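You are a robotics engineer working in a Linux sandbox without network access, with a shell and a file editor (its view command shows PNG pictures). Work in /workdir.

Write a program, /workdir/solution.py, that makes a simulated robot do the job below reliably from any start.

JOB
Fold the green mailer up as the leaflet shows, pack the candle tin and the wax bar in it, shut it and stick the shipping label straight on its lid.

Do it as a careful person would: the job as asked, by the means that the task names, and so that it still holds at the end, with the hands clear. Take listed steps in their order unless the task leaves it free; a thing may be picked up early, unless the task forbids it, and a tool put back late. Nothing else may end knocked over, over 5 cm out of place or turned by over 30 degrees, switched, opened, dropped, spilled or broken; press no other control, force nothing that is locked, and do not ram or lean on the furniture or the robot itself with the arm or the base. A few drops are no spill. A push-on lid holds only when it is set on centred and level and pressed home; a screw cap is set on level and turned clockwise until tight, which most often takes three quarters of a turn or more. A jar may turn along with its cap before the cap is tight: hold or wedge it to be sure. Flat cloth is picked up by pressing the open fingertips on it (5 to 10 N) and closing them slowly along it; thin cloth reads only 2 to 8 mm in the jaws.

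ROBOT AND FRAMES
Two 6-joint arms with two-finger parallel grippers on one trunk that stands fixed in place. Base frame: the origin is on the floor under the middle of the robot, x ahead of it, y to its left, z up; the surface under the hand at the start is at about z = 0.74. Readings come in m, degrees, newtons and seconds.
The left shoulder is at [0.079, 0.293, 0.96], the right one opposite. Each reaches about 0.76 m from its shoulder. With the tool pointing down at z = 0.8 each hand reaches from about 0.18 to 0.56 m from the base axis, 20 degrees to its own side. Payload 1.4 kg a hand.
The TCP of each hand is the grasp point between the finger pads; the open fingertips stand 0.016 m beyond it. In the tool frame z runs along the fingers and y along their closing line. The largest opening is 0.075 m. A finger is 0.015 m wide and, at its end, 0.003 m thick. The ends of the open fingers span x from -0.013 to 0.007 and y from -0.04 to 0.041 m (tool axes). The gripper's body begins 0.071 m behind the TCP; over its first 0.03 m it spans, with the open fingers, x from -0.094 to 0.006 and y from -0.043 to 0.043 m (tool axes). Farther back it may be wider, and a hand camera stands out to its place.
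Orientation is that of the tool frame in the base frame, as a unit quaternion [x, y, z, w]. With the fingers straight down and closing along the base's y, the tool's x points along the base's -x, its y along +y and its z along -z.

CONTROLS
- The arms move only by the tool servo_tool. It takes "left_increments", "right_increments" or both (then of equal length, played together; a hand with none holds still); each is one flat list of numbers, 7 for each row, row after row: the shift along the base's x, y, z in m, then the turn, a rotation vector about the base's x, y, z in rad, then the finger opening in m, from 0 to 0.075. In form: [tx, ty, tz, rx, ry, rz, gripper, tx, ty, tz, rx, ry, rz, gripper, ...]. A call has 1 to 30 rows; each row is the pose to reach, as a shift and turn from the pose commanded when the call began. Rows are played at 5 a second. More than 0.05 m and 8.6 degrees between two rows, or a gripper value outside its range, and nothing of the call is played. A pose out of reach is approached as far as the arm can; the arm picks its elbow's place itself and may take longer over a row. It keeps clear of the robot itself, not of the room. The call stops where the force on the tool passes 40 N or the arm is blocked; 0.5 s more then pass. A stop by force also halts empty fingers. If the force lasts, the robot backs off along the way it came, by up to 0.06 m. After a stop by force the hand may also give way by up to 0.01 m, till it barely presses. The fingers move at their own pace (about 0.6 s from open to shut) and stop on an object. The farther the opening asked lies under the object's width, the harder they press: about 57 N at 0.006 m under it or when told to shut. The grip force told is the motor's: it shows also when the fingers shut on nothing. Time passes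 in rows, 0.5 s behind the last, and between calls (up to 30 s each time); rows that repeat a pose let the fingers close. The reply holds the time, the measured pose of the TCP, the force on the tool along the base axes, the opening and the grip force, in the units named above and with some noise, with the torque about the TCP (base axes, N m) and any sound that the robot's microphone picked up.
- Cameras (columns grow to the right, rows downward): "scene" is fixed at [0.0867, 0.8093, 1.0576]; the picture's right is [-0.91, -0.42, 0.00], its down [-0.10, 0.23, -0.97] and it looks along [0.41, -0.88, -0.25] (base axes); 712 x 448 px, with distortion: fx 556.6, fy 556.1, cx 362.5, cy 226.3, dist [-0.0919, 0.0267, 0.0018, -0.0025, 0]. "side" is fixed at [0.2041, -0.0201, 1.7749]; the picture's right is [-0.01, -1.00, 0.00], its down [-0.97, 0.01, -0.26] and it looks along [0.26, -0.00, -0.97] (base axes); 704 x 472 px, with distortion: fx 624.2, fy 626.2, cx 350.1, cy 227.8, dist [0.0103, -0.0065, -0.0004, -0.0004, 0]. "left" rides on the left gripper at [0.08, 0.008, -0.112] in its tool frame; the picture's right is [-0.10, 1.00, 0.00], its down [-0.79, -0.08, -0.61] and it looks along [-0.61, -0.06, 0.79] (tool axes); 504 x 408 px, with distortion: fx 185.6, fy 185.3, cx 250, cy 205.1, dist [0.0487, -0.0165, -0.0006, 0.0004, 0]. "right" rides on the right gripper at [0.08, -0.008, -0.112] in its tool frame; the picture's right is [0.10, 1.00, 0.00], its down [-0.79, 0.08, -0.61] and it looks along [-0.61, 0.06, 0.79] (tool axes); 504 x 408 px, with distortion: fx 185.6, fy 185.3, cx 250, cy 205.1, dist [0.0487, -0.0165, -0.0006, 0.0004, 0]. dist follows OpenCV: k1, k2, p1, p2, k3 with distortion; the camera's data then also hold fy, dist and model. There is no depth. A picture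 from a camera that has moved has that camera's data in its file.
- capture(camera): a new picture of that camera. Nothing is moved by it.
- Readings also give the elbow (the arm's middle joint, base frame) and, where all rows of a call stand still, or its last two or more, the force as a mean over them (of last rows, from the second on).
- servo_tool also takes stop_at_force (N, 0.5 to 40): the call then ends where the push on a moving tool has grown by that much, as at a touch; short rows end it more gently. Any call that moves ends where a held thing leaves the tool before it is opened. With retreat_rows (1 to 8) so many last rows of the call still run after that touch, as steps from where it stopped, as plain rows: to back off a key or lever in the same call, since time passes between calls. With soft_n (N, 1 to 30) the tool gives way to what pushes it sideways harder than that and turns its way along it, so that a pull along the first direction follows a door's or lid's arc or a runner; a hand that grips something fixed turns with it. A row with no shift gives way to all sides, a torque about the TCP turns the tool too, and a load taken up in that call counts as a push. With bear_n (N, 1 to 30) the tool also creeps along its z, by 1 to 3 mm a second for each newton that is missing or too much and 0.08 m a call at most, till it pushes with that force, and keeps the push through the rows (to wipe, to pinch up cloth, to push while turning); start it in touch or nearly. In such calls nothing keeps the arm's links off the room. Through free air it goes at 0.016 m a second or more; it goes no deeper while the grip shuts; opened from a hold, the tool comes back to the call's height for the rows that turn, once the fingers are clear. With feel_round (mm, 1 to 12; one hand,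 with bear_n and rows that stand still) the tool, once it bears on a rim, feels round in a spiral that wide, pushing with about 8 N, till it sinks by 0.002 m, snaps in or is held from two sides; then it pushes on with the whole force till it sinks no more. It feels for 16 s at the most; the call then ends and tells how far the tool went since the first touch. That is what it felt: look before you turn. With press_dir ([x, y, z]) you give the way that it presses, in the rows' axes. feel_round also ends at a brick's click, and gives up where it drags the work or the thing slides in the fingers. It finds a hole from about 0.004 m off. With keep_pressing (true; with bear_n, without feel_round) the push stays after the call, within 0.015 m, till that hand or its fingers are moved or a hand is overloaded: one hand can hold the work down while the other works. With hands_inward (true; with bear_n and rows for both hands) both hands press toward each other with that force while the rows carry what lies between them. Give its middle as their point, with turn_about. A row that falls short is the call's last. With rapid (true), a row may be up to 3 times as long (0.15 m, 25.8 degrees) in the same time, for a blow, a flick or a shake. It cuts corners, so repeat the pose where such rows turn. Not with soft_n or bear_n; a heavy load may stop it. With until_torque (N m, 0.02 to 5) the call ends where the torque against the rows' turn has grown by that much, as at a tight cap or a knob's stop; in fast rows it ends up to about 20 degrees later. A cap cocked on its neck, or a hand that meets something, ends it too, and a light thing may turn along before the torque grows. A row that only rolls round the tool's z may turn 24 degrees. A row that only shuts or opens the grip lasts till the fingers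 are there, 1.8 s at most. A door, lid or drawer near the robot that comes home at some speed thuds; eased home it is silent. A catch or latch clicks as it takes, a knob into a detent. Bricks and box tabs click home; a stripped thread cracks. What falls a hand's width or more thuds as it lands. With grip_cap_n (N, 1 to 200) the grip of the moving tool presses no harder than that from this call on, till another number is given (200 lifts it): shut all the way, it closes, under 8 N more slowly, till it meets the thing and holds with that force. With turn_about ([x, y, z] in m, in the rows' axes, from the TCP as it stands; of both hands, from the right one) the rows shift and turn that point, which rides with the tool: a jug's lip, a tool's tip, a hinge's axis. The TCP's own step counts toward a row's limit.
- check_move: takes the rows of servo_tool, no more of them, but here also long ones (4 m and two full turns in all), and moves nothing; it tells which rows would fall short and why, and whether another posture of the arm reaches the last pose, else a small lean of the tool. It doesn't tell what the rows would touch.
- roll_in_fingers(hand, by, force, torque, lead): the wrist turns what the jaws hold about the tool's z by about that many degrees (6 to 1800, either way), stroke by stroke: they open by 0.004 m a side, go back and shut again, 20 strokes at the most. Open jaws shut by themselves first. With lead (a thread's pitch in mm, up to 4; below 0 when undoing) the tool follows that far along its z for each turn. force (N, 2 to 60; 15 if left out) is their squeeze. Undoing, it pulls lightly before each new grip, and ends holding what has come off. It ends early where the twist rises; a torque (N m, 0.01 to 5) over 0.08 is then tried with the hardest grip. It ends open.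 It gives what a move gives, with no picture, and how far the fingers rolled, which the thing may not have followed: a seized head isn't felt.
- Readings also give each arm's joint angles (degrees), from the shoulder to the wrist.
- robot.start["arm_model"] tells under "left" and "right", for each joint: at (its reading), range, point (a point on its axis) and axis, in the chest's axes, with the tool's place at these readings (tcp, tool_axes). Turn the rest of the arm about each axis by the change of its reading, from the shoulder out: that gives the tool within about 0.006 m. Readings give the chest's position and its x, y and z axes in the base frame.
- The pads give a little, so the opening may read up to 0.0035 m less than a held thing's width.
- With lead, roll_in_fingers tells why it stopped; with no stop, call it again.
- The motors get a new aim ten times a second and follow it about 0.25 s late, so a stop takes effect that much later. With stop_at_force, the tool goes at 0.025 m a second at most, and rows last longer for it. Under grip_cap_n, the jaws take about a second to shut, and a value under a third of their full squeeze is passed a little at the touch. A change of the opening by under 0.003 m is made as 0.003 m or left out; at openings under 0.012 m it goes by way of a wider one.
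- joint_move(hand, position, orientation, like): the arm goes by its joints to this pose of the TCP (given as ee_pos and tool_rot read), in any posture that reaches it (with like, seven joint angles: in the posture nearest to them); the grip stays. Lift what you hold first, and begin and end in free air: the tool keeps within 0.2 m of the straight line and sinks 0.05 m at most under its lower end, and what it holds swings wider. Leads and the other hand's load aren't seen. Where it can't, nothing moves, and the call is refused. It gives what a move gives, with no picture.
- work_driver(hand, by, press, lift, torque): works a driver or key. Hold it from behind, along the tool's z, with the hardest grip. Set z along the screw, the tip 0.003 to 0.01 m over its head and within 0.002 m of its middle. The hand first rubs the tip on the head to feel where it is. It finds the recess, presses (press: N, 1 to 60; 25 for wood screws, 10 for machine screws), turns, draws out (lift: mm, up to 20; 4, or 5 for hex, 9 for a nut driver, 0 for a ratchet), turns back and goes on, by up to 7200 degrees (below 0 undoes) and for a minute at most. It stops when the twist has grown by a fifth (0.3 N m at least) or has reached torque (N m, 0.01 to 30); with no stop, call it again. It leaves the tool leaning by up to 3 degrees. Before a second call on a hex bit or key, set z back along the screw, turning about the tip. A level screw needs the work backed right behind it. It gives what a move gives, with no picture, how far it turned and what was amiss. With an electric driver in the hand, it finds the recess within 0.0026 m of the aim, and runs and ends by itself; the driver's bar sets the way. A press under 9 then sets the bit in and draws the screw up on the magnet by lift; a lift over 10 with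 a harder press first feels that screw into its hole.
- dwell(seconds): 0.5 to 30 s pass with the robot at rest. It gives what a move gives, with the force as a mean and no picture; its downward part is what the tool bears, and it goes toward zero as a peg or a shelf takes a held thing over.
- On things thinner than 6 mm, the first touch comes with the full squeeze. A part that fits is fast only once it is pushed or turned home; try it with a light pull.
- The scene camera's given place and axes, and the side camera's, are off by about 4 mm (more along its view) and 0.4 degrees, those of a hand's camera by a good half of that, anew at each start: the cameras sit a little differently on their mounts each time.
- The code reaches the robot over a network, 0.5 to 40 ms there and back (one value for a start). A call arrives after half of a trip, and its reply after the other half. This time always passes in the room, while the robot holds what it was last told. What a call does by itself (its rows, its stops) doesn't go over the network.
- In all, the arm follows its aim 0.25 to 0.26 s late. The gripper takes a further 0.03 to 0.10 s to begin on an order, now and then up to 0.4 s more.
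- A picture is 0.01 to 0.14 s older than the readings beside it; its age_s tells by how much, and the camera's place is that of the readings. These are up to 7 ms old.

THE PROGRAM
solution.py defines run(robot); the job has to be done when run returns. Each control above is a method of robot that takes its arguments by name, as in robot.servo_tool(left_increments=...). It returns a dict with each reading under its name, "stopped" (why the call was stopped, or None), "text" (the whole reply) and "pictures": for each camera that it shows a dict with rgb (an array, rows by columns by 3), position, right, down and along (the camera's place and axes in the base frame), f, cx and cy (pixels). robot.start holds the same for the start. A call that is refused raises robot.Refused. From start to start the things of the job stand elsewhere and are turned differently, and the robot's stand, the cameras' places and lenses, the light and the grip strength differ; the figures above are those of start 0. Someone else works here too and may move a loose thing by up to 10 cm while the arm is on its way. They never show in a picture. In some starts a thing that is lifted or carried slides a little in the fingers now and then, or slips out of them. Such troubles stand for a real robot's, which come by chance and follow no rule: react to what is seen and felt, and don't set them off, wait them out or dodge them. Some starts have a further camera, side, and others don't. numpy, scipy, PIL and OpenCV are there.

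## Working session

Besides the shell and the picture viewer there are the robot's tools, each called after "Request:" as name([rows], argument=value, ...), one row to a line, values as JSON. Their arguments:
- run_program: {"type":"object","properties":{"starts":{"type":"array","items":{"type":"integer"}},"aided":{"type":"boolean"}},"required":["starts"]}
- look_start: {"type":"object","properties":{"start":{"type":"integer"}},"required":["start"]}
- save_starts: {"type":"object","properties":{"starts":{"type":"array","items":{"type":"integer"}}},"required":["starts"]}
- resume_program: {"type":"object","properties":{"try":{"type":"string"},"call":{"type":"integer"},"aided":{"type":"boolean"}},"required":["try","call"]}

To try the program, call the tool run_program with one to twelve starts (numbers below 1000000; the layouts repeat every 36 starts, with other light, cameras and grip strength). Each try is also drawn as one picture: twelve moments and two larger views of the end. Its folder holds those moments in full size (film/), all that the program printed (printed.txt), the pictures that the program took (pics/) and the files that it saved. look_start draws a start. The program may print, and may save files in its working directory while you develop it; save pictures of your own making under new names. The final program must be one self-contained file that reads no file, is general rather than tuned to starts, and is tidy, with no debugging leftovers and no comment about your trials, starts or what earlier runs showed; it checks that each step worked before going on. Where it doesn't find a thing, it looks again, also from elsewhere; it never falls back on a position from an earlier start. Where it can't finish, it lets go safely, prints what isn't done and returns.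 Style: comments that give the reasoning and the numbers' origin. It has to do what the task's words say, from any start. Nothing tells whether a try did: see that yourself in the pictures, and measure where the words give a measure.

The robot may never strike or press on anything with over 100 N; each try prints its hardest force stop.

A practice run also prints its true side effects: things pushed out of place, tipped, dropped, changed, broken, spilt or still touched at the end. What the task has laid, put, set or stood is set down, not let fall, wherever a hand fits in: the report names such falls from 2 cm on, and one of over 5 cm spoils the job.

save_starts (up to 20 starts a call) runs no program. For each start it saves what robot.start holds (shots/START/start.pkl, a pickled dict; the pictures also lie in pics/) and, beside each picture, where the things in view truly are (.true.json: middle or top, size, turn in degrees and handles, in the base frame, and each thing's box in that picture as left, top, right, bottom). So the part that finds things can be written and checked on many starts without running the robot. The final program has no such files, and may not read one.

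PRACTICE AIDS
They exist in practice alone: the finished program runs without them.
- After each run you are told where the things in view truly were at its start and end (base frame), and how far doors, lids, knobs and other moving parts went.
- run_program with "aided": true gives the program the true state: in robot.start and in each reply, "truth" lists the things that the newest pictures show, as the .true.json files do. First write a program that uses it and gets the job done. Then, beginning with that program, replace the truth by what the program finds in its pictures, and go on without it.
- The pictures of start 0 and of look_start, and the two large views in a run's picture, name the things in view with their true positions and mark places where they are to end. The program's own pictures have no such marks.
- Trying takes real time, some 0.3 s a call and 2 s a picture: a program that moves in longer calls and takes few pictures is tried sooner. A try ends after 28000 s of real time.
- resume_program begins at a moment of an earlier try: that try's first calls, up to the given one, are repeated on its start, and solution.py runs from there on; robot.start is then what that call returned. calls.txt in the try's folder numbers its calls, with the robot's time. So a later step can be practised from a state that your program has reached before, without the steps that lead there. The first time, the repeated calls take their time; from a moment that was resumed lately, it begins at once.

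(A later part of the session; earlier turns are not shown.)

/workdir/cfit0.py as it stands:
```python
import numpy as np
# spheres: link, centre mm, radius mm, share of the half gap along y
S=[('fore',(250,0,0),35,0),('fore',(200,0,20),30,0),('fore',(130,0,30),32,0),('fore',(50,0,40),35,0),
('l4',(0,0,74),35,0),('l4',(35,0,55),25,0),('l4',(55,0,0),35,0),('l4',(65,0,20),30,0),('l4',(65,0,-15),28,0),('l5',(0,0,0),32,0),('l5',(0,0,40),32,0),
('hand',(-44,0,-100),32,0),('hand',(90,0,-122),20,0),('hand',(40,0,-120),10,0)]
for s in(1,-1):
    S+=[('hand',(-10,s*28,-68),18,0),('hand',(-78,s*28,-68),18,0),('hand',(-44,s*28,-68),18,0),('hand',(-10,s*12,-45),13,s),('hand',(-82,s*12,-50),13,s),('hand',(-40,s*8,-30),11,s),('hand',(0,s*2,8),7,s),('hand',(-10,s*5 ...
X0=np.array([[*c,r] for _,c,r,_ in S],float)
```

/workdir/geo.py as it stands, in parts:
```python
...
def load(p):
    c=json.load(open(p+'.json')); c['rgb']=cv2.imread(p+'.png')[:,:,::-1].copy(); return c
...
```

```bash
cd /workdir && ls && cat dev.py && cat solution.py
```

```text
__pycache__
cfit.py
cfit0.py
dev.py
dry.py
exp_a.py
exp_b.py
geo.py
ident.py
kin.py
kin0.py
last.sh
lay.py
mont.py
pics
pnp0.py
runs
shots
show.sh
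solution.py
spheres.pkl
start0
summ.py
v
"""development helpers"""
import numpy as np, cv2, json, pickle
from scipy.spatial.transform import Rotation as Rot
np.set_printoptions(precision=4,suppress=True,linewidth=160)
DOWN=np.diag([-1.,1.,-1.])
def rz(a): return Rot.from_euler('z',a,degrees=True).as_matrix()
def ry(a): return Rot.from_euler('y',a,degrees=True).as_matrix()
def rx(a): return Rot.from_euler('x',a,degrees=True).as_matrix()
def rv(R): return Rot.from_matrix(R).as_rotvec()
def mat(v): return Rot.from_rotvec(v).as_matrix()
SH={'green mailer ':'','left':'L','right':'R',' front ear':'fe',' back ear':'be',' inner wall':'in',' outer wall':'out',' wall top':'top',' lid wing':'wing','front wall':'F','back wall':'B','tuck flap':'tuck'}
def short(n):
    for k,v in SH.items(): n=n.replace(k,v)
    return n
class Bot:
    def __init__(s,robot):
        s.r=robot; s.last=robot.start; s.p={};s.R={};s.cp={};s.cR={};s.gap={};s.truth={}
        if 'left_ee_pos' not in s.last: s.last=robot.dwell(seconds=0.5)
        s.read(s.last)
        for h in ('left','right'):
            s.cp[h]=s.p[h].copy(); s.cR[h]=s.R[h].copy(); s.gap[h]=min(0.075,max(0,s.last[h+'_finger_gap']))
    def read(s,r):
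        if 'left_ee_pos' in r:
            s.last=r
            for h in ('left','right'):
                s.p[h]=np.array(r[h+'_ee_pos']); s.R[h]=Rot.from_quat(r[h+'_tool_rot']).as_matrix()
        s.now={}
        for t in r.get('truth',[]) or []: s.truth[t['name']]=t; s.now[t['name']]=t
        return r
    def angles(s):
        o=' '.join('%s=%.1f'%(short(n),t['now']) for n,t in sorted(s.now.items()) if 'now' in t)
        m=s.now.get('green mailer')
        return o+(' |%.0f %.0f %.0f y%.0f t%.0f'%(*np.array(m['centre'])*1000,m['yaw'],m['tilt']) if m else '')
    def path(s,step=0.03,turn=7.,**kw):
        """left=[(p,R,gap),...] waypoints; both lists of equal length"""
        way={h:kw.pop(h) for h in ('left','right') if h in kw}
        n=len(next(iter(way.values())))
        seq={h:[] for h in way}; cur={h:(s.cp[h],s.cR[h],s.gap[h]) for h in way}
        for i in range(n):
            tg={}
            k=1
            for h in way:
                w=list(way[h][i])+[None]*3
                tg[h]=tuple(c if x is None else (np.array(x,float) if j<2 else x) for j,(x,c) in enumerate(zip(w[:3],cur[h])))
                k=max(k,int(np.ceil(np.linalg.norm(tg[h][0]-cur[h][0])/step-1e-6)),int(np.ceil(np.degrees(np.linalg.norm(rv(tg[h][1]@cur[h][1].T)))/turn-1e-6)))
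            for h in way:
                d=rv(tg[h][1]@cur[h][1].T)
                for j in range(1,k+1):
                    f=j/k; seq[h].append((cur[h][0]+f*(tg[h][0]-cur[h][0]),mat(f*d)@cur[h][1],cur[h][2]+f*(tg[h][2]-cur[h][2])))
            cur=tg
        N=len(next(iter(seq.values())))
        for a in range(0,N,30):
            args={}
            for h in way:
                rows=[]
                for p,R,g in seq[h][a:a+30]:
                    rows+=[float(x) for x in (*(p-s.cp[h]),*rv(R@s.cR[h].T),min(0.075,max(0,g)))]
                args[h+'_increments']=rows
            r=s.read(s.r.servo_tool(**args,**kw))
            for h in way: s.cp[h],s.cR[h],s.gap[h]=seq[h][a:a+30][-1]
            if not r['stopped'] and not kw.get('bear_n'):
                pickle.dump(({h:(s.cp[h].copy(),s.cR[h].copy()) for h in way},{k:v for k,v in r.items() if k not in('truth','text')}),open('moves.pkl','ab'))
            ex={k:v for k,v in r.items() if not k.startswith(('chest','truth','pictures','text','time','stopped','stops so')) and not k.endswith(('_ee_pos','_tool_rot','force','_torque','_gap','angles','_elbow','z of'))}
            if ex and any(ex.values()): print('EXTRA',str(list(ex.values()))[:110])
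            if kw.get('bear_n'):
                for h in way: z=s.cR[h][:,2]; s.cp[h]=s.cp[h]+z*(s.p[h][2]-0.003-s.cp[h][2])/z[2]
            if r['stopped']:
                print('STOP',r['stopped'][:70])
                for h in way: s.cp[h]=s.p[h].copy(); s.cR[h]=s.R[h].copy()
                break
        return r
    def go(s,h,p=None,R=None,gap=None,**kw): return s.path(**{h:[(p,R,gap)]},**kw)
    def by(s,h,d,gap=None,**kw): return s.go(h,s.cp[h]+np.array(d),None,gap,**kw)
    def pic(s,cam):
        r=s.read(s.r.capture(camera=cam)); return r['pictures'][cam]
    def st(s,h,tag=''):
        l=s.last
        print(tag,h[0],l['time'],np.round(s.p[h]*1000,1),'e',np.round((s.p[h]-s.cp[h])*1000,1),'rot',np.round(np.degrees(rv(s.R[h]@s.cR[h].T)),1),'F',l[h+'_force'],'T',l[h+'_torque'],'g',round(l[h+'_finger_gap']*1000,1),l[h+'_grip_force'],l.get('sound',''),ang(s))
import sys
def quiet():
    sys.stdout=open('log.txt','w',buffering=1)
TIP=np.array([0,0,0.016])
def tcp(tip,R,loc=TIP): return np.array(tip)-R@loc
def flat_fix(b,h):
    """true minus read position of the tip, from the flat blank"""
    import pnp0
    from geo import camR
    b.read(b.r.dwell(seconds=0.5)); c=b.pic(h); m=b.truth['green mailer']
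    R,t,n,e,C,_=pnp0.fit(c,np.array([*m['centre'][:2],m['yaw']+90]))
    dR=R@camR(c).T; p=b.p[h]+b.R[h]@TIP
    d=t+dR@(p-c['position'])-p
    print('fix',h,n,round(e,2),d*1000,np.degrees(rv(dR)))
    return d
def ang(b):
    import re
    return re.sub(r'\w+=-?0\.[01] ','',b.angles())
def settle(b,h,p,n=2):
    for i in range(n):
        b.by(h,(p-b.p[h])*0.8)
def touch(b,h,lim=6.,step=0.0015,n=20):
    for i in range(n):
        b.by(h,[0,0,-step])
        if b.last[h+'_force'][2]>lim: break
    b.st(h,'touch')

def A(b,n): 
    for k,t in b.truth.items():
        if short(k)==n: return t['now']
def boxp(b,u,v,z=0.):
    m=b.truth['green mailer']; return np.r_[m['centre'][:2],0.74]+rz(m['yaw']+90)@np.array([u,v,z])

SG={'left':1,'right':-1}
def tool(h,side=0,fwd=0,yaw=0):
    s=SG[h]; return ry(-fwd)@rx(-s*side)@rz(-s*yaw)@DOWN
class Fr:
    """box frame from the truth, flat on the table"""
    def __init__(s,b,d):
        m=b.truth['green mailer']; s.o=np.r_[m['centre'][:2],0.74]; s.Y=rz(m['yaw']+90); s.d=d
    def __call__(s,h,uvz,R,gap,loc=(0,0,16)):
        R=s.Y@R; loc=np.array(loc,float)/1000
        return (s.o+s.Y@np.array(uvz,float)/1000-R@loc-s.d[h],R,gap/1000)
def sn(a): return np.sin(np.radians(a))
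def cs(a): return np.cos(np.radians(a))
def land(b,h,w,n=1):
    b.path(**{h:[w]}); settle(b,h,w[0],n)
def look(b):
    b.pic('scene'); b.pic('side')
def hook(b,h,dirn,pre=0.008):
    """pad against an edge on the table, pushed with a lag of pre, off the table"""
    dirn=np.array(dirn,float); Z=np.array([0,0,1.]); p0=b.p[h].copy(); o=[]
    for i in range(25):
        lag=(b.cp[h]-b.p[h])@dirn; fz=b.last[h+'_force'][2]; dz=b.p[h][2]-p0[2]
        o.append('%.1f/%.1f/%.0f/%.0f'%((b.p[h]-p0)@dirn*1000,dz*1000,lag*1000,fz))
        if lag>=pre and dz>0.0005: break
        if dz>0.0015: m=-0.0007*Z
        elif lag>=pre: m=0.0008*Z
        else: m=min(0.003,pre+0.0005-lag)*dirn+(0.0008*Z if fz>5 else 0)
        b.by(h,m)
    print('hook',' '.join(o))
FAKE=None
def fake(*a):
    global FAKE; FAKE=a
def drag(b,d,x,y,yaw=0,V=125):
    R,L='right','left'; f=Fr(b,d); TL=tool(L,10,0,30); TR=tool(R,10,0,30)
    b.path(left=[f(L,(0,V,40),TL,3)],right=[f(R,(0,-V,40),TR,3)])
    d[L]=flat_fix(b,L); d[R]=flat_fix(b,R)
    b.path(left=[f(L,(0,V,5),TL,3)],right=[f(R,(0,-V,5),TR,3)]); b.pic('side')
    b.path(left=[(None,)]*8,right=[(None,)]*8,bear_n=5)
    for i in range(6):
        f=Fr(b,d); D=np.array([x,y,0.74])-f.o; Q=rz(yaw)@f.Y.T
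        if np.linalg.norm(D)<0.006 and abs(rv(Q)[2])<0.025: break
        b.path(**{h:[(b.cp[h]+D+(Q-np.eye(3))@f.Y@[0,SG[h]*V/1000,0],)] for h in(L,R)},step=0.008,bear_n=5); print('drag',ang(b)); fake(x,y,yaw)
    b.path(**{h:[(np.r_[b.p[h][:2],b.cp[h][2]],)] for h in(L,R)})
    b.path(**{h:[(b.cp[h]+[0,0,0.025],)] for h in(L,R)})
import sys; sys.path.insert(0,'/workdir')
from dev import *
def run(robot):
    quiet()
    b=Bot(robot); R,L='right','left'; d={R:np.zeros(3),L:np.zeros(3)}
    drag(b,d,0.345,0.02); b.pic('side'); f=Fr(b,d)
    TL=tool(L,32,0,30); TR=tool(R,20,8,90); G=70; V=-45; loc=(6,-G/2*np.sign(TR[0,1]),16)
    b.path(left=[f(L,(28,20,40),TL,3)],right=[f(R,(-116,V,25),TR,G,loc)])
    d[L]=flat_fix(b,L); d[R]=flat_fix(b,R)
    land(b,L,f(L,(28,20,9),TL,3)); touch(b,L,9); b.pic('side'); f=Fr(b,d)
    land(b,R,f(R,(-116,V,6),TR,G,loc)); touch(b,R,7,0.001); U=f.Y[:,0]
    for i in range(4): b.by(L,-0.008*U); b.st(L,'pull')
    b.by(R,0.014*U+[0,0,0.002]); b.st(R,'pre'); c=b.cp[R].copy()
    def arc(t,c,r=63.5): return (c+(U*(63.5-r*cs(t))+[0,0,r*sn(t)])/1000,)
    for ts in ((1.5,3,4.5),(6,8,10,12,14),(17,20,23,26),(29,32,35,38)):
        b.path(right=[arc(t,c) for t in ts]); b.st(R,'lift%d'%ts[-1])
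    b.path(right=[(arc(30,c-0.005*U)),arc(20,c-0.016*U),arc(14,c-0.026*U)]); b.st(R,'off')
    f=Fr(b,d); t0=A(b,'F')
    if t0<8: return
    def pad(t,dz,g=G,du=0): return f(R,(-46-63.5*cs(t)+du,V,63.5*sn(t)-dz),TR,g,(6,-g/2*np.sign(TR[0,1]),16))
    land(b,R,pad(t0,9,du=-8)); b.path(right=[pad(t0,9,du=4)]); b.st(R,'touch2')
    b.path(right=[pad(t,9,du=6) for t in (20,26,32,38,45)]); b.st(R,'s45')
    b.path(right=[pad(55,17,60,4),pad(65,22,45,4),pad(75,26,25,2),pad(80,27,14,0)]); b.st(R,'s80')
    look(b); f=Fr(b,d)
    def wall(t,g=0,r=36,up=0,du=0): return f(R,(-46-r*cs(t)+du,V,1.5+r*sn(t)+up),tool(R,20,90-t,90),g,(6,0,16))
    b.path(right=[wall(82,12)]); b.path(right=[wall(82,0)]); b.st(R,'grip')
    b.go(L,np.r_[b.p[L][:2],b.cp[L][2]]); b.by(L,[0,0.01,0.03]); b.by(L,[0,0.08,0.05]); b.st(R,'alone')
    b.path(right=[wall(t) for t in (95,105,118)]); b.st(R,'over')
    b.path(right=[wall(t) for t in (100,85,70)]); b.st(R,'back')
    T=tool(L,55,0,0)
    b.path(right=[wall(70,up=75)],left=[f(L,(92,160,90),T,3)]); look(b); b.st(R,'up')
    b.path(left=[f(L,(92,155,22),T,3),f(L,(92,100,22),T,3)]); b.st(L,'under'); look(b)
    def back(t,v,side,r=46,du=0): return f(L,(46+r*cs(t)+6*sn(t)+du,v,r*sn(t)),tool(L,side,0,0),3)
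    b.path(right=[wall(85,up=30),wall(103),wall(103,du=20),wall(100,du=40)],left=[back(28,95,55),back(32,85,55),back(45,75,55,du=20),back(60,65,50,du=40)]); b.st(L,'b60'); look(b)
    b.path(right=[wall(t,du=40) for t in(90,78,68,62)],left=[back(t,60,45,du=40) for t in(75,90,105,125)]); b.st(L,'b115'); look(b)
    b.path(left=[back(90,60,45,du=40),back(50,70,45,du=40)]); b.st(L,'rest'); look(b)
    print(d)
```

```bash
cd /workdir && cat dry.py && cat show.sh last.sh && cat kin.py
```

```text
"""dry run: follows the commands exactly and reports reach and collision margins"""
import sys,pickle,numpy as np,kin,summ,dev
from scipy.spatial.transform import Rotation as Rot
S,X=pickle.load(open('/workdir/spheres.pkl','rb'))
X=X.copy(); X[:,3]=np.maximum(X[:,3],[12 if s[0]=='hand' and abs(s[1][2])>40 else 0 for s in S])
def spheres(h,p,R,g):
    q,F,m=kin.ik(h,p,R)
    return np.array([F[l][0]+F[l][1]@(c[:3]/1000+[0,sh*g/2,0]) for (l,_,_,sh),c in zip(S,X)]),q,m
RAD=X[:,3]/1000
from cfit0 import X0
def margins(st):
    a,qa,ma=spheres('left',*st['left']); b,qb,mb=spheres('right',*st['right'])
    arm=(np.linalg.norm(a[:,None]-b,axis=-1)-RAD[:,None]-RAD).min()*1000
    r0=X0[:,3]/1000
    body=[(np.maximum(c[:,0]-r0-0.152,c[:,2]-r0-0.9)).min()*1000 for c in(a,b)]
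    PL=np.array([[x,y,-70] for x in(-20,-90) for y in(-78,78)])/1000
    for i,h in enumerate(('left','right')):
        c=st[h][0]+PL@st[h][1].T; body[i]=min(body[i],np.maximum(c[:,0]-0.152,c[:,2]-0.92).min()*1000)
    return dict(jl=ma,jr=mb,arm=arm,bl=body[0],br=body[1]),qa,qb
class Fake:
    class Refused(Exception): pass
    def __init__(s,n):
        s.start=pickle.load(open(f'/workdir/shots/{n}/start.pkl','rb')); s.start['truth']=list(summ.truth(n).values()); s.n=0
        s.st={h:(np.array(s.start[h+'_ee_pos']),Rot.from_quat(s.start[h+'_tool_rot']).as_matrix(),0.075) for h in('left','right')}
    def rep(s):
        r=dict(s.start); r['stopped']=None
        for h,(p,R,g) in s.st.items():
            r[h+'_ee_pos']=list(p); r[h+'_tool_rot']=Rot.from_matrix(R).as_quat(); r[h+'_finger_gap']=g; r[h+'_force']=[0,0,30 if (p+R[:,2]*0.016)[2]<0.744 else 0]
        r.pop('arm_model')
        if getattr(dev,'FAKE',None):
            r['truth']=[dict(t,centre=[*dev.FAKE[:2],0.7415],yaw=dev.FAKE[2]-90) if t['name']=='green mailer' else t for t in r['truth']]
        return r
    def servo_tool(s,**kw):
        s.n+=1; st0=dict(s.st); worst={}
        rows={h:np.reshape(kw[h+'_increments'],(-1,7)) for h in s.st if h+'_increments' in kw}
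        for i in range(len(next(iter(rows.values())))):
            for h,r in rows.items(): s.st[h]=(st0[h][0]+r[i,:3],Rot.from_rotvec(r[i,3:6]).as_matrix()@st0[h][1],r[i,6])
            m,qa,qb=margins(s.st)
            for k,v in m.items():
                if v<4 and v<worst.get(k,(9,))[0]: worst[k]=(round(v),i,(qa if k=='jl' else qb).round().tolist() if k[0]=='j' else '')
        if worst: print('DRY call',s.n,'line',[f.f_lineno for f in frames() if f.f_code.co_filename.endswith('solution.py')],worst,file=sys.stderr)
        return s.rep()
    def dwell(s,**kw): return s.rep()
    def capture(s,camera): return s.rep()
def frames():
    f=sys._getframe()
    while f: yield f; f=f.f_back
if __name__=='__main__':
    import os; os.chdir('/workdir'); dev.flat_fix=lambda b,h:np.zeros(3); dev.A=lambda b,n:50.
    f=Fake(int(sys.argv[1])); import solution; os.chdir('/tmp'); solution.run(f); print('calls',f.n,file=sys.stderr)
#!/bin/bash
# show.sh ncols npics : log and montage of the newest run
cd /workdir; R=${3:-$(./last.sh)}; echo $R; cat $R/log.txt | tail -${TAIL:-200}; tail -5 $R/printed.txt; python3 mont.py v/a.png $1 $((1500/$1)) $(ls $R/pics/*.png | tail -$2)
#!/bin/bash
ls -d /workdir/runs/* | tail -1
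"""closed-form IK of the arms and link frames"""
import numpy as np
SH={'left':np.array([0.06,0.3,0.96]),'right':np.array([0.06,-0.3,0.96])}
L1,L2,L4,LW,OFF=0.264,0.2522,0.074,0.1666,0.0440
def ik(h,p,R):
    """returns q (deg: az,j2,j3,j4,j5,j6), frames dict, margin (deg to nearest limit; <0 out)"""
    W=p+R@np.array([-OFF,0,-LW]); t=R[:,2]
    d=W-SH[h]; az=np.arctan2(d[1],d[0]); r=np.array([np.cos(az),np.sin(az),0]); n=np.array([-r[1],r[0],0]); z=np.array([0,0,1.])
    j5=np.arcsin(np.clip(t@n,-1,1)); a=t-(t@n)*n; a/=np.linalg.norm(a)
    P4=W-L4*a; P2=SH[h]+0.02*r; e=P4-P2; D=np.linalg.norm(e)
    c=(L1*L1+D*D-L2*L2)/(2*L1*D)
    reach=(L1+L2-D)
    el=np.arctan2(e[2],e@r)+np.arccos(np.clip(c,-1,1))
    u=np.cos(el)*r+np.sin(el)*z; P3=P2+L1*u; f=(P4-P3)/np.linalg.norm(P4-P3)
    ef=np.arctan2(f[2],f@r); ea=np.arctan2(a[2],a@r)
    q2=90-np.degrees(el); q3=np.degrees(el-ef)+13.8; q4=np.degrees(ef-ea)-13.8
    ax5=np.cross(a,n)            # radially out when the tool points down
    x0=-ax5; y0=np.cross(t,x0)
    j6=np.degrees(np.arctan2(R[:,0]@y0,R[:,0]@x0))
    q=np.array([np.degrees(az),q2,q3,q4,np.degrees(j5),j6])
    m=min(q2+88,118-q2,q3-2,175-q3,88-abs(q4),88-abs(q[4]),118-abs(j6),reach*1000)
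    F={'upper':(P2,np.c_[u,n,np.cross(u,n)]),'fore':(P3,np.c_[f,n,np.cross(f,n)]),'l4':(W,np.c_[ax5,n,-a]),'l5':(W,np.c_[x0,y0,t]),'hand':(p,R)}
    return q,F,m
if __name__=='__main__':
    import pickle
    from scipy.spatial.transform import Rotation as Rot
    f=open('runs/021_start20/moves.pkl','rb')
    for i in range(12):
        _,l=pickle.load(f)
        for h in('left','right'):
            if i%4==0: print(h,ik(h,np.array(l[h+'_ee_pos']),Rot.from_quat(l[h+'_tool_rot']).as_matrix())[0].round(1),l[h+'_joint angles'])
```

View /workdir/start0/pics/000_side.png

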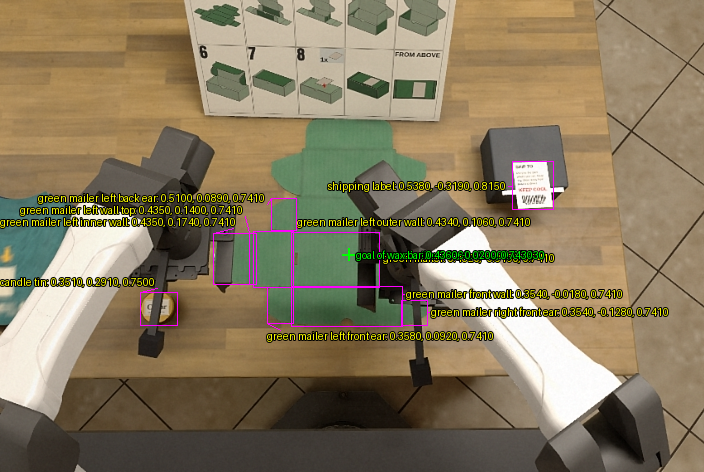

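View /workdir/start0/pics/000_scene.png

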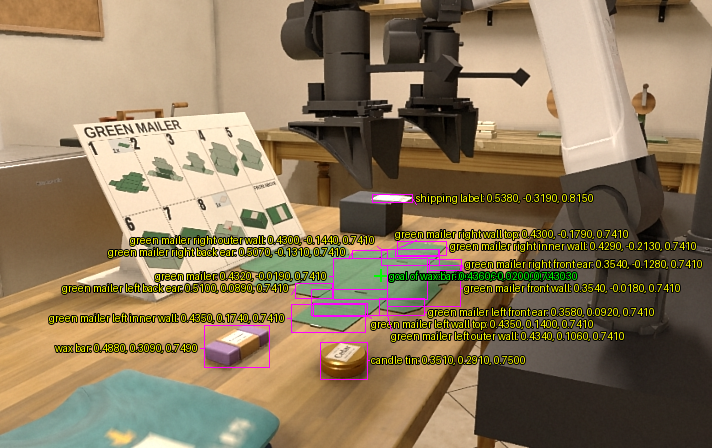

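```bash
cd /workdir && cat exp_a.py exp_b.py; cat pnp0.py geo.py; cat runs/035*/log.txt; python3 -c "
import json
d=json.load(open('shots/0/pics/000_side.true.json'))
for t in d: print(t)
" | cut -c1-420
```

```text
import sys; sys.path.insert(0,'/workdir')
from dev import *
def run(robot):
    quiet()
    b=Bot(robot); R,L='right','left'; d={R:np.zeros(3),L:np.zeros(3)}; f=Fr(b,d)
    TL=tool(L,32,0,30); TR=tool(R,22,15,90); G=40; V=-45
    b.path(left=[f(L,(15,15,50),TL,3)],right=[f(R,(-122,V,20),TR,G,(6,G/2,16))])
    d[L]=flat_fix(b,L); d[R]=flat_fix(b,R)
    land(b,L,f(L,(15,15,8),TL,3)); touch(b,L,16); f=Fr(b,d)
    loc=(6,-G/2*np.sign(TR[0,1]),16)
    land(b,R,f(R,(-114,V,5),TR,G,loc)); touch(b,R,5.5,0.001)
    hook(b,R,f.Y[:,0])
    b.st(R,'pre')
    c=b.cp[R].copy()
    def arc(t,r=63.5): return (c+np.array([63.5-r*cs(t),0,r*sn(t)])/1000,)
    for ts in ((1.5,),(3,),(5,7,9,11,14),(18,22,26,30),(35,40,45)):
        b.path(right=[arc(t) for t in ts]); b.st(R,'lift%d'%ts[-1])
    b.path(right=[arc(50,58),arc(54,52),arc(58,46),arc(62,42)]); b.st(R,'slide')
    look(b)
    if A(b,'F')<30: return
    f=Fr(b,d)
    def wall(t,g=0,r=38,up=0): return f(R,(-46-r*cs(t),V,1.5+r*sn(t)+up),tool(R,22,90-t,90),g,(6,0,16))
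    b.path(right=[wall(70,12)]); b.path(right=[wall(70,0)]); b.st(R,'grip')
    b.by(L,[0,0.01,0.03]); b.by(L,[0,0.08,0.05]); b.st(R,'alone')
    b.path(right=[wall(t) for t in (85,95,105,115)]); b.st(R,'over')
    b.path(right=[wall(t) for t in (100,85,68)]); b.st(R,'back')
    T=tool(L,55,0,0)
    b.path(right=[wall(66,up=50)],left=[f(L,(92,160,70),T,3)]); look(b); b.st(R,'up')
    b.path(left=[f(L,(92,155,22),T,3),f(L,(92,100,22),T,3)]); b.st(L,'under'); look(b)
    def back(t,v,side,r=46): return f(L,(46+r*cs(t)+6*sn(t),v,r*sn(t)),tool(L,side,0,0),3)
    b.path(right=[wall(85,up=20),wall(103),wall(103),wall(100)],left=[back(28,95,55),back(32,85,55),back(45,75,55),back(60,65,50)]); b.st(L,'b60'); look(b)
    b.path(right=[wall(90),wall(78),wall(68),wall(62)],left=[back(75,60,45),back(90,60,45),back(105,60,45),back(122,60,45)]); b.st(L,'b115'); look(b)
    b.path(left=[back(90,60,45),back(50,70,45)]); b.st(L,'rest'); look(b)
    print(d)
import sys; sys.path.insert(0,'/workdir')
from dev import *
def run(robot):
    quiet()
    b=Bot(robot); R,L='right','left'; d={R:np.zeros(3),L:np.zeros(3)}; f=Fr(b,d)
    TL=tool(L,10,0,30); TR=tool(R,10,0,30)
    b.path(left=[f(L,(0,125,40),TL,3)],right=[f(R,(0,-125,40),TR,3)])
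    d[L]=flat_fix(b,L); d[R]=flat_fix(b,R)
    b.path(left=[f(L,(0,125,5),TL,3)],right=[f(R,(0,-125,5),TR,3)]); b.pic('side')
    b.path(left=[(None,)]*8,right=[(None,)]*8,bear_n=5); b.st(L,'bear'); b.st(R,'bear')
    for i in range(5):
        D=np.array([0.3235,0,0.74])-Fr(b,d).o
        if np.linalg.norm(D)<0.005: break
        b.path(left=[(b.cp[L]+D,)],right=[(b.cp[R]+D,)],step=0.008,bear_n=5); b.st(L,'drag'); b.st(R,'drag')
    b.path(left=[(np.r_[b.p[L][:2],b.cp[L][2]],)],right=[(np.r_[b.p[R][:2],b.cp[R][2]],)]); b.st(L,'unl')
    b.path(left=[(b.cp[L]+[0,0,0.025],)],right=[(b.cp[R]+[0,0,0.025],)]); b.st(L,'up'); b.st(R,'up')
    look(b); f=Fr(b,d)
    TL=tool(L,32,0,30); TR=tool(R,22,-8,90); G=60; V=-45; loc=(6,-G/2*np.sign(TR[0,1]),16)
    b.path(left=[f(L,(25,20,40),TL,3)],right=[f(R,(-120,V,25),TR,G,loc)])
    d[L]=flat_fix(b,L); d[R]=flat_fix(b,R)
    land(b,L,f(L,(25,20,8),TL,3)); touch(b,L,16); b.pic('side'); f=Fr(b,d)
    land(b,R,f(R,(-117,V,-5),TR,G,loc)); b.st(R,'down'); look(b)
    for i in range(10):
        b.by(R,[0.003,0,0])
        if (b.p[R]-b.cp[R])[0]<-0.008 and i>1: break
    b.st(R,'pre')
    c=b.cp[R].copy()
    def arc(t,r=63.5): return (c+np.array([63.5-r*cs(t),0,r*sn(t)])/1000,)
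    for ts in ((1.5,),(3,),(5,7,9,11,14),(18,22,26,30),(35,40,45)):
        b.path(right=[arc(t) for t in ts]); b.st(R,'lift%d'%ts[-1])
    look(b)
import numpy as np, cv2, pickle, sys
from geo import *
from scipy.optimize import least_squares
from scipy.ndimage import map_coordinates

HALF=np.array([(255,0),(255,57),(253.5,64.7),(249,71),(242.7,75.5),(235,77),(199,77),(199,82.5),(191,82.5),(173,136),(148,136),(136,127),(125,115),(116,100),(111,85),(109,83),(109,90),(106,93),(106,108),(91,132),(52,132),(50,128),(50,93),(48,93),(48,156.5),(44,156.5),(41.5,224),(-41.5,224),(-44,156.5),(-48,156.5),(-48,93),(-50,93),(-50,128),(-52,132),(-91,132),(-106,108),(-106,93),(-109.5,90),(-109.5,11),(-101,7),(-98.5,0)])/1000
OUT=np.vstack([HALF,HALF[::-1][1:-1]*[1,-1]])
def samples(step=0.004):
    P=[];N=[]
    for a,b in zip(OUT,np.roll(OUT,-1,0)):
        L=np.linalg.norm(b-a)
        if L<0.007: continue
        if abs(abs(a[0])-0.049)<0.0015 and abs(abs(b[0])-0.049)<0.0015:
            if abs(a[0])>0.049: continue
            lo=0.137 if max(abs(a[1]),abs(b[1]))>0.15 else 0
            a=np.array([a[0],np.sign(a[1])*max(abs(a[1]),lo)]); b=np.array([b[0],np.sign(b[1])*max(abs(b[1]),lo)]); L=np.linalg.norm(b-a)
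        t=(b-a)/L; n=np.array([t[1],-t[0]])
        k=max(1,int((L-0.003)/step))
        for s in (np.arange(k)+0.5)/k:
            P.append(a+t*(0.0015+s*(L-0.003))); N.append(n)
    return np.array(P),np.array(N)
SP,SN=samples()
def feat(rgb):
    f=cv2.GaussianBlur(rgb.astype(np.float32),(0,0),0.6)
    return (f[...,1]-f[...,0])/(f.sum(-1)+30)*3
def fit(c,box,show=None):
    F=feat(c['rgb']); V=c['rgb'].astype(float).mean(-1)
    a=np.radians(box[2]); Rb=np.array([[np.cos(a),-np.sin(a)],[np.sin(a),np.cos(a)]])
    P=np.c_[SP@Rb.T+box[:2],np.full(len(SP),0.7425)]; N=np.c_[SN@Rb.T,np.zeros(len(SP))]
    R0=camR(c); t0=np.array(c['position'])
    # side faces that are seen end at the table
    facing=((t0-P)*N).sum(1)>0
    P[facing,2]=0.7408
    x=np.zeros(6)
    def pose(x): return Rot.from_rotvec(x[3:]).as_matrix()@R0,t0+x[:3]
    for rng in (22,16,10,6,3,2,2):
        R,t=pose(x); q=proj(c,P,R,t); n=proj(c,P+N*0.001,R,t)-q
        T=np.cross([0,0,1],N); tg=proj(c,P+T*0.001,R,t)-q; tg/=np.linalg.norm(tg,axis=1)[:,None]
        nn=np.c_[tg[:,1],-tg[:,0]]; nn*=np.sign((nn*n).sum(1))[:,None]
        s=np.arange(-rng-3,rng+3.01,0.5)
        xy=q[:,None]+s[None,:,None]*nn[:,None]
        pr=map_coordinates(F,[xy[...,1],xy[...,0]],order=1,cval=np.nan)
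        g=pr[:,:-6]-pr[:,6:]; sc=s[3:-3]
        g=np.where((pr[:,:-6]>0.15)&(pr[:,6:]<-0.08),g,0); g=np.nan_to_num(g)
        i=g.argmax(1); ok=(g.max(1)>0.3)&(((P-t)@R)[:,2]>0.03)&(np.hypot(*((P-t)@R)[:,:2].T)/((P-t)@R)[:,2]<1.7)
        off=np.zeros(len(P))
        for k in np.where(ok)[0]:
            w=pr[k,i[k]:i[k]+7]; hi,lo=w[0],w[-1]
            off[k]=sc[i[k]]-1.5+0.5*(np.clip((w-lo)/(hi-lo),0,1).sum()-0.5)
        m=q+off[:,None]*nn
        def res(x):
            R,t=pose(x); return np.r_[((proj(c,P[ok],R,t)-m[ok])*nn[ok]).sum(1),x[:3]/0.01,x[3:]/0.1]
        r=least_squares(res,x,loss='cauchy',f_scale=max(0.5,rng/4),x_scale=0.01); x=r.x
    e=res(x)[:-6]
    R,t=pose(x)
    if show is not None:
        im=cv2.resize(c['rgb'][:,:,::-1],None,fx=2,fy=2,interpolation=cv2.INTER_CUBIC)
        for p,o in zip(proj(c,P,R,t),ok):
            if np.abs(p).max()<2000: cv2.circle(im,(int(p[0]*2+1),int(p[1]*2+1)),1,(0,0,255) if o else (255,0,0),-1)
        show.append(im)
    J=r.jac; C=np.linalg.inv(J.T@J)*0.25
    return R,t,ok.sum(),np.median(np.abs(e))*1.48,C,(np.where(ok)[0],e)
if __name__=='__main__':
    from mont import mont
    for run in sys.argv[1:]:
        am,tr,log=pickle.load(open(f'runs/{run}/log.pkl','rb'))
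        m=tr['green mailer']; box=np.array([*m['centre'][:2],m['yaw']+90])
        L,Rr=np.array(tr['green mailer left inner wall']['handles'][0]),np.array(tr['green mailer right inner wall']['handles'][0])
        box[2]=np.degrees(np.arctan2(*(L-Rr)[[1,0]]))-90
        show=[];out=[]
        for h,c,l in log:
            R,t,n,e,C,_=fit(c,box,show)
            dR=R@camR(c).T
            if h in('left','right'):
                p=np.array(l[h+'_ee_pos']); pt=t+dR@(p-c['position'])
                print(h[0],n,'%.2f'%e,'tcp',(pt-p)*1000,'rot',np.degrees(Rot.from_matrix(dR).as_rotvec()),'sd',np.sqrt(np.diag(C))[:3]*1000,np.array(l[h+'_joint angles'])[[0,1,3,4,5,6]].round())
                out.append((h,c,l,R,t,C,n,e))
            else: print(h,n,e,(t-c['position'])*1000,np.degrees(Rot.from_matrix(dR).as_rotvec()))
        pickle.dump((am,out),open(f'runs/{run}/fit.pkl','wb'))
        mont(show[2:8],'v/a.png',3,600)
import json,cv2,numpy as np
from scipy.spatial.transform import Rotation as Rot
def load(p):
    c=json.load(open(p+'.json')); c['rgb']=cv2.imread(p+'.png')[:,:,::-1].copy(); return c
def camR(c):
    R=np.array([c['right'],c['down'],c['along']],float).T
    U,_,V=np.linalg.svd(R); return U@V
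def proj(c,P,R=None,t=None):
    R=camR(c) if R is None else R; t=np.array(c['position']) if t is None else t
    X=(np.asarray(P,float)-t)@R
    x=X[...,0]/X[...,2]; y=X[...,1]/X[...,2]
    k1,k2,p1,p2,k3=c['dist']; r2=x*x+y*y; k=1+r2*(k1+r2*(k2+r2*k3))
    return np.stack([c['f']*(x*k+2*p1*x*y+p2*(r2+2*x*x))+c['cx'], c['fy']*(y*k+p1*(r2+2*y*y)+2*p2*x*y)+c['cy']],-1)
def rect(c,cx,cy,yaw,z=0.743,u=(-0.13,0.28),v=(-0.26,0.26),res=0.0004):
    U,V=np.meshgrid(np.arange(u[1],u[0],-res),np.arange(v[1],v[0],-res),indexing='ij')
    a=np.radians(yaw)
    P=np.stack([cx+U*np.cos(a)-V*np.sin(a),cy+U*np.sin(a)+V*np.cos(a),np.full_like(U,z)],-1)
    q=proj(c,P).astype(np.float32)
    return cv2.remap(c['rgb'],q[...,0],q[...,1],cv2.INTER_CUBIC)
fix left 224 0.14 [ 3.6366 11.3838 -5.265 ] [4.5395 3.561  0.375 ]
fix right 220 0.19 [-0.9069 -3.2299 -1.5629] [-0.9485  1.6321 -3.7179]
drag |334 19 741 y-89 t0
drag |340 20 741 y-90 t0
fix left 185 0.12 [  4.537   10.2587 -11.8873] [4.8589 3.7371 0.5392]
fix right 134 0.11 [-0.5489 -9.1793 -6.3559] [-1.3164  2.2186 -3.2442]
touch l 23.4 [365.   37.3 765.6] e [-0.8  2.1  3. ] rot [ 0.4  0.3 -0.2] F [-2.7, 5.1, 10.1] T [0.14, 0.03, -0.03] g 2.0 0.0  |340 20 741 y-90 t0
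touch r 33.7 [257.7 -13.9 764.7] e [-2.6 -1.2  2.4] rot [ 0.1  0.6 -0.1] F [-1.0, -1.6, 8.5] T [-0.1, 0.3, 0.0] g 69.8 0.0  |340 20 741 y-90 t0
pull l 34.4 [363.   36.2 766.6] e [5.2 1.  4. ] rot [-0.4 -0.8 -0.1] F [5.5, 3.9, 12.3] T [0.16, 0.1, -0.04] g 2.0 0.0  |339 19 741 y-90 t0
pull l 35.2 [358.2  32.8 767.2] e [ 8.4 -2.4  4.6] rot [-1.3 -1.7 -0.3] F [5.9, 1.7, 8.7] T [0.11, 0.05, -0.05] g 2.0 0.2  |336 16 741 y-90 t0
pull l 35.9 [353.5  31.3 767.8] e [11.7 -3.9  5.2] rot [-1.6 -2.4 -0.2] F [5.4, 2.4, 8.6] T [0.1, 0.05, -0.06] g 2.0 0.2  |333 14 741 y-89 t0
pull l 36.6 [348.4  30.2 768.1] e [14.6 -5.   5.5] rot [-1.8 -3.2 -0.2] F [6.3, 3.0, 8.4] T [0.05, 0.05, -0.06] g 2.0 0.1  |332 13 741 y-89 t0
pre r 37.4 [259.2 -16.  762.6] e [-15.1  -3.3  -1.7] rot [ 0.1  3.5 -0.5] F [-6.5, -2.5, 4.1] T [0.02, 0.0, -0.01] g 70.0 1.6  |332 13 741 y-89 t0
lift4 r 38.5 [259.8 -15.8 764.6] e [-14.7  -3.1  -4.6] rot [-0.   3.5 -0.1] F [-2.9, 0.7, -3.0] T [0.1, 0.06, 0.01] g 70.0 1.2  |332 13 741 y-89 t0
lift14 r 40.0 [273.3 -12.5 776.7] e [-2.9  0.2 -2.9] rot [ 0.5  0.4 -0.2] F [-0.8, 0.0, -2.3] T [0.07, -0.01, -0.05] g 69.8 0.1  |330 12 741 y-89 t0
lift26 r 41.4 [278.5 -12.  790.2] e [-2.2  0.7 -1.9] rot [ 0.5  0.2 -0.3] F [0.3, 0.6, -2.7] T [0.07, 0.02, -0.03] g 69.8 0.1  |330 12 741 y-89 t0
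lift38 r 42.7 [285.6 -13.4 800.9] e [-2.2 -0.7 -2.5] rot [ 0.4  0.2 -0.4] F [0.0, 0.3, -1.7] T [0.07, -0.02, -0.07] g 69.8 0.2  |330 12 741 y-89 t0
off r 43.9 [245.4 -16.1 778.6] e [-4.8 -3.4 -1. ] rot [-0.5  0.8  0.9] F [1.4, 1.1, 0.6] T [-0.05, 0.04, 0.03] g 69.8 0.1  |330 12 741 y-89 t0
time_s
things
```

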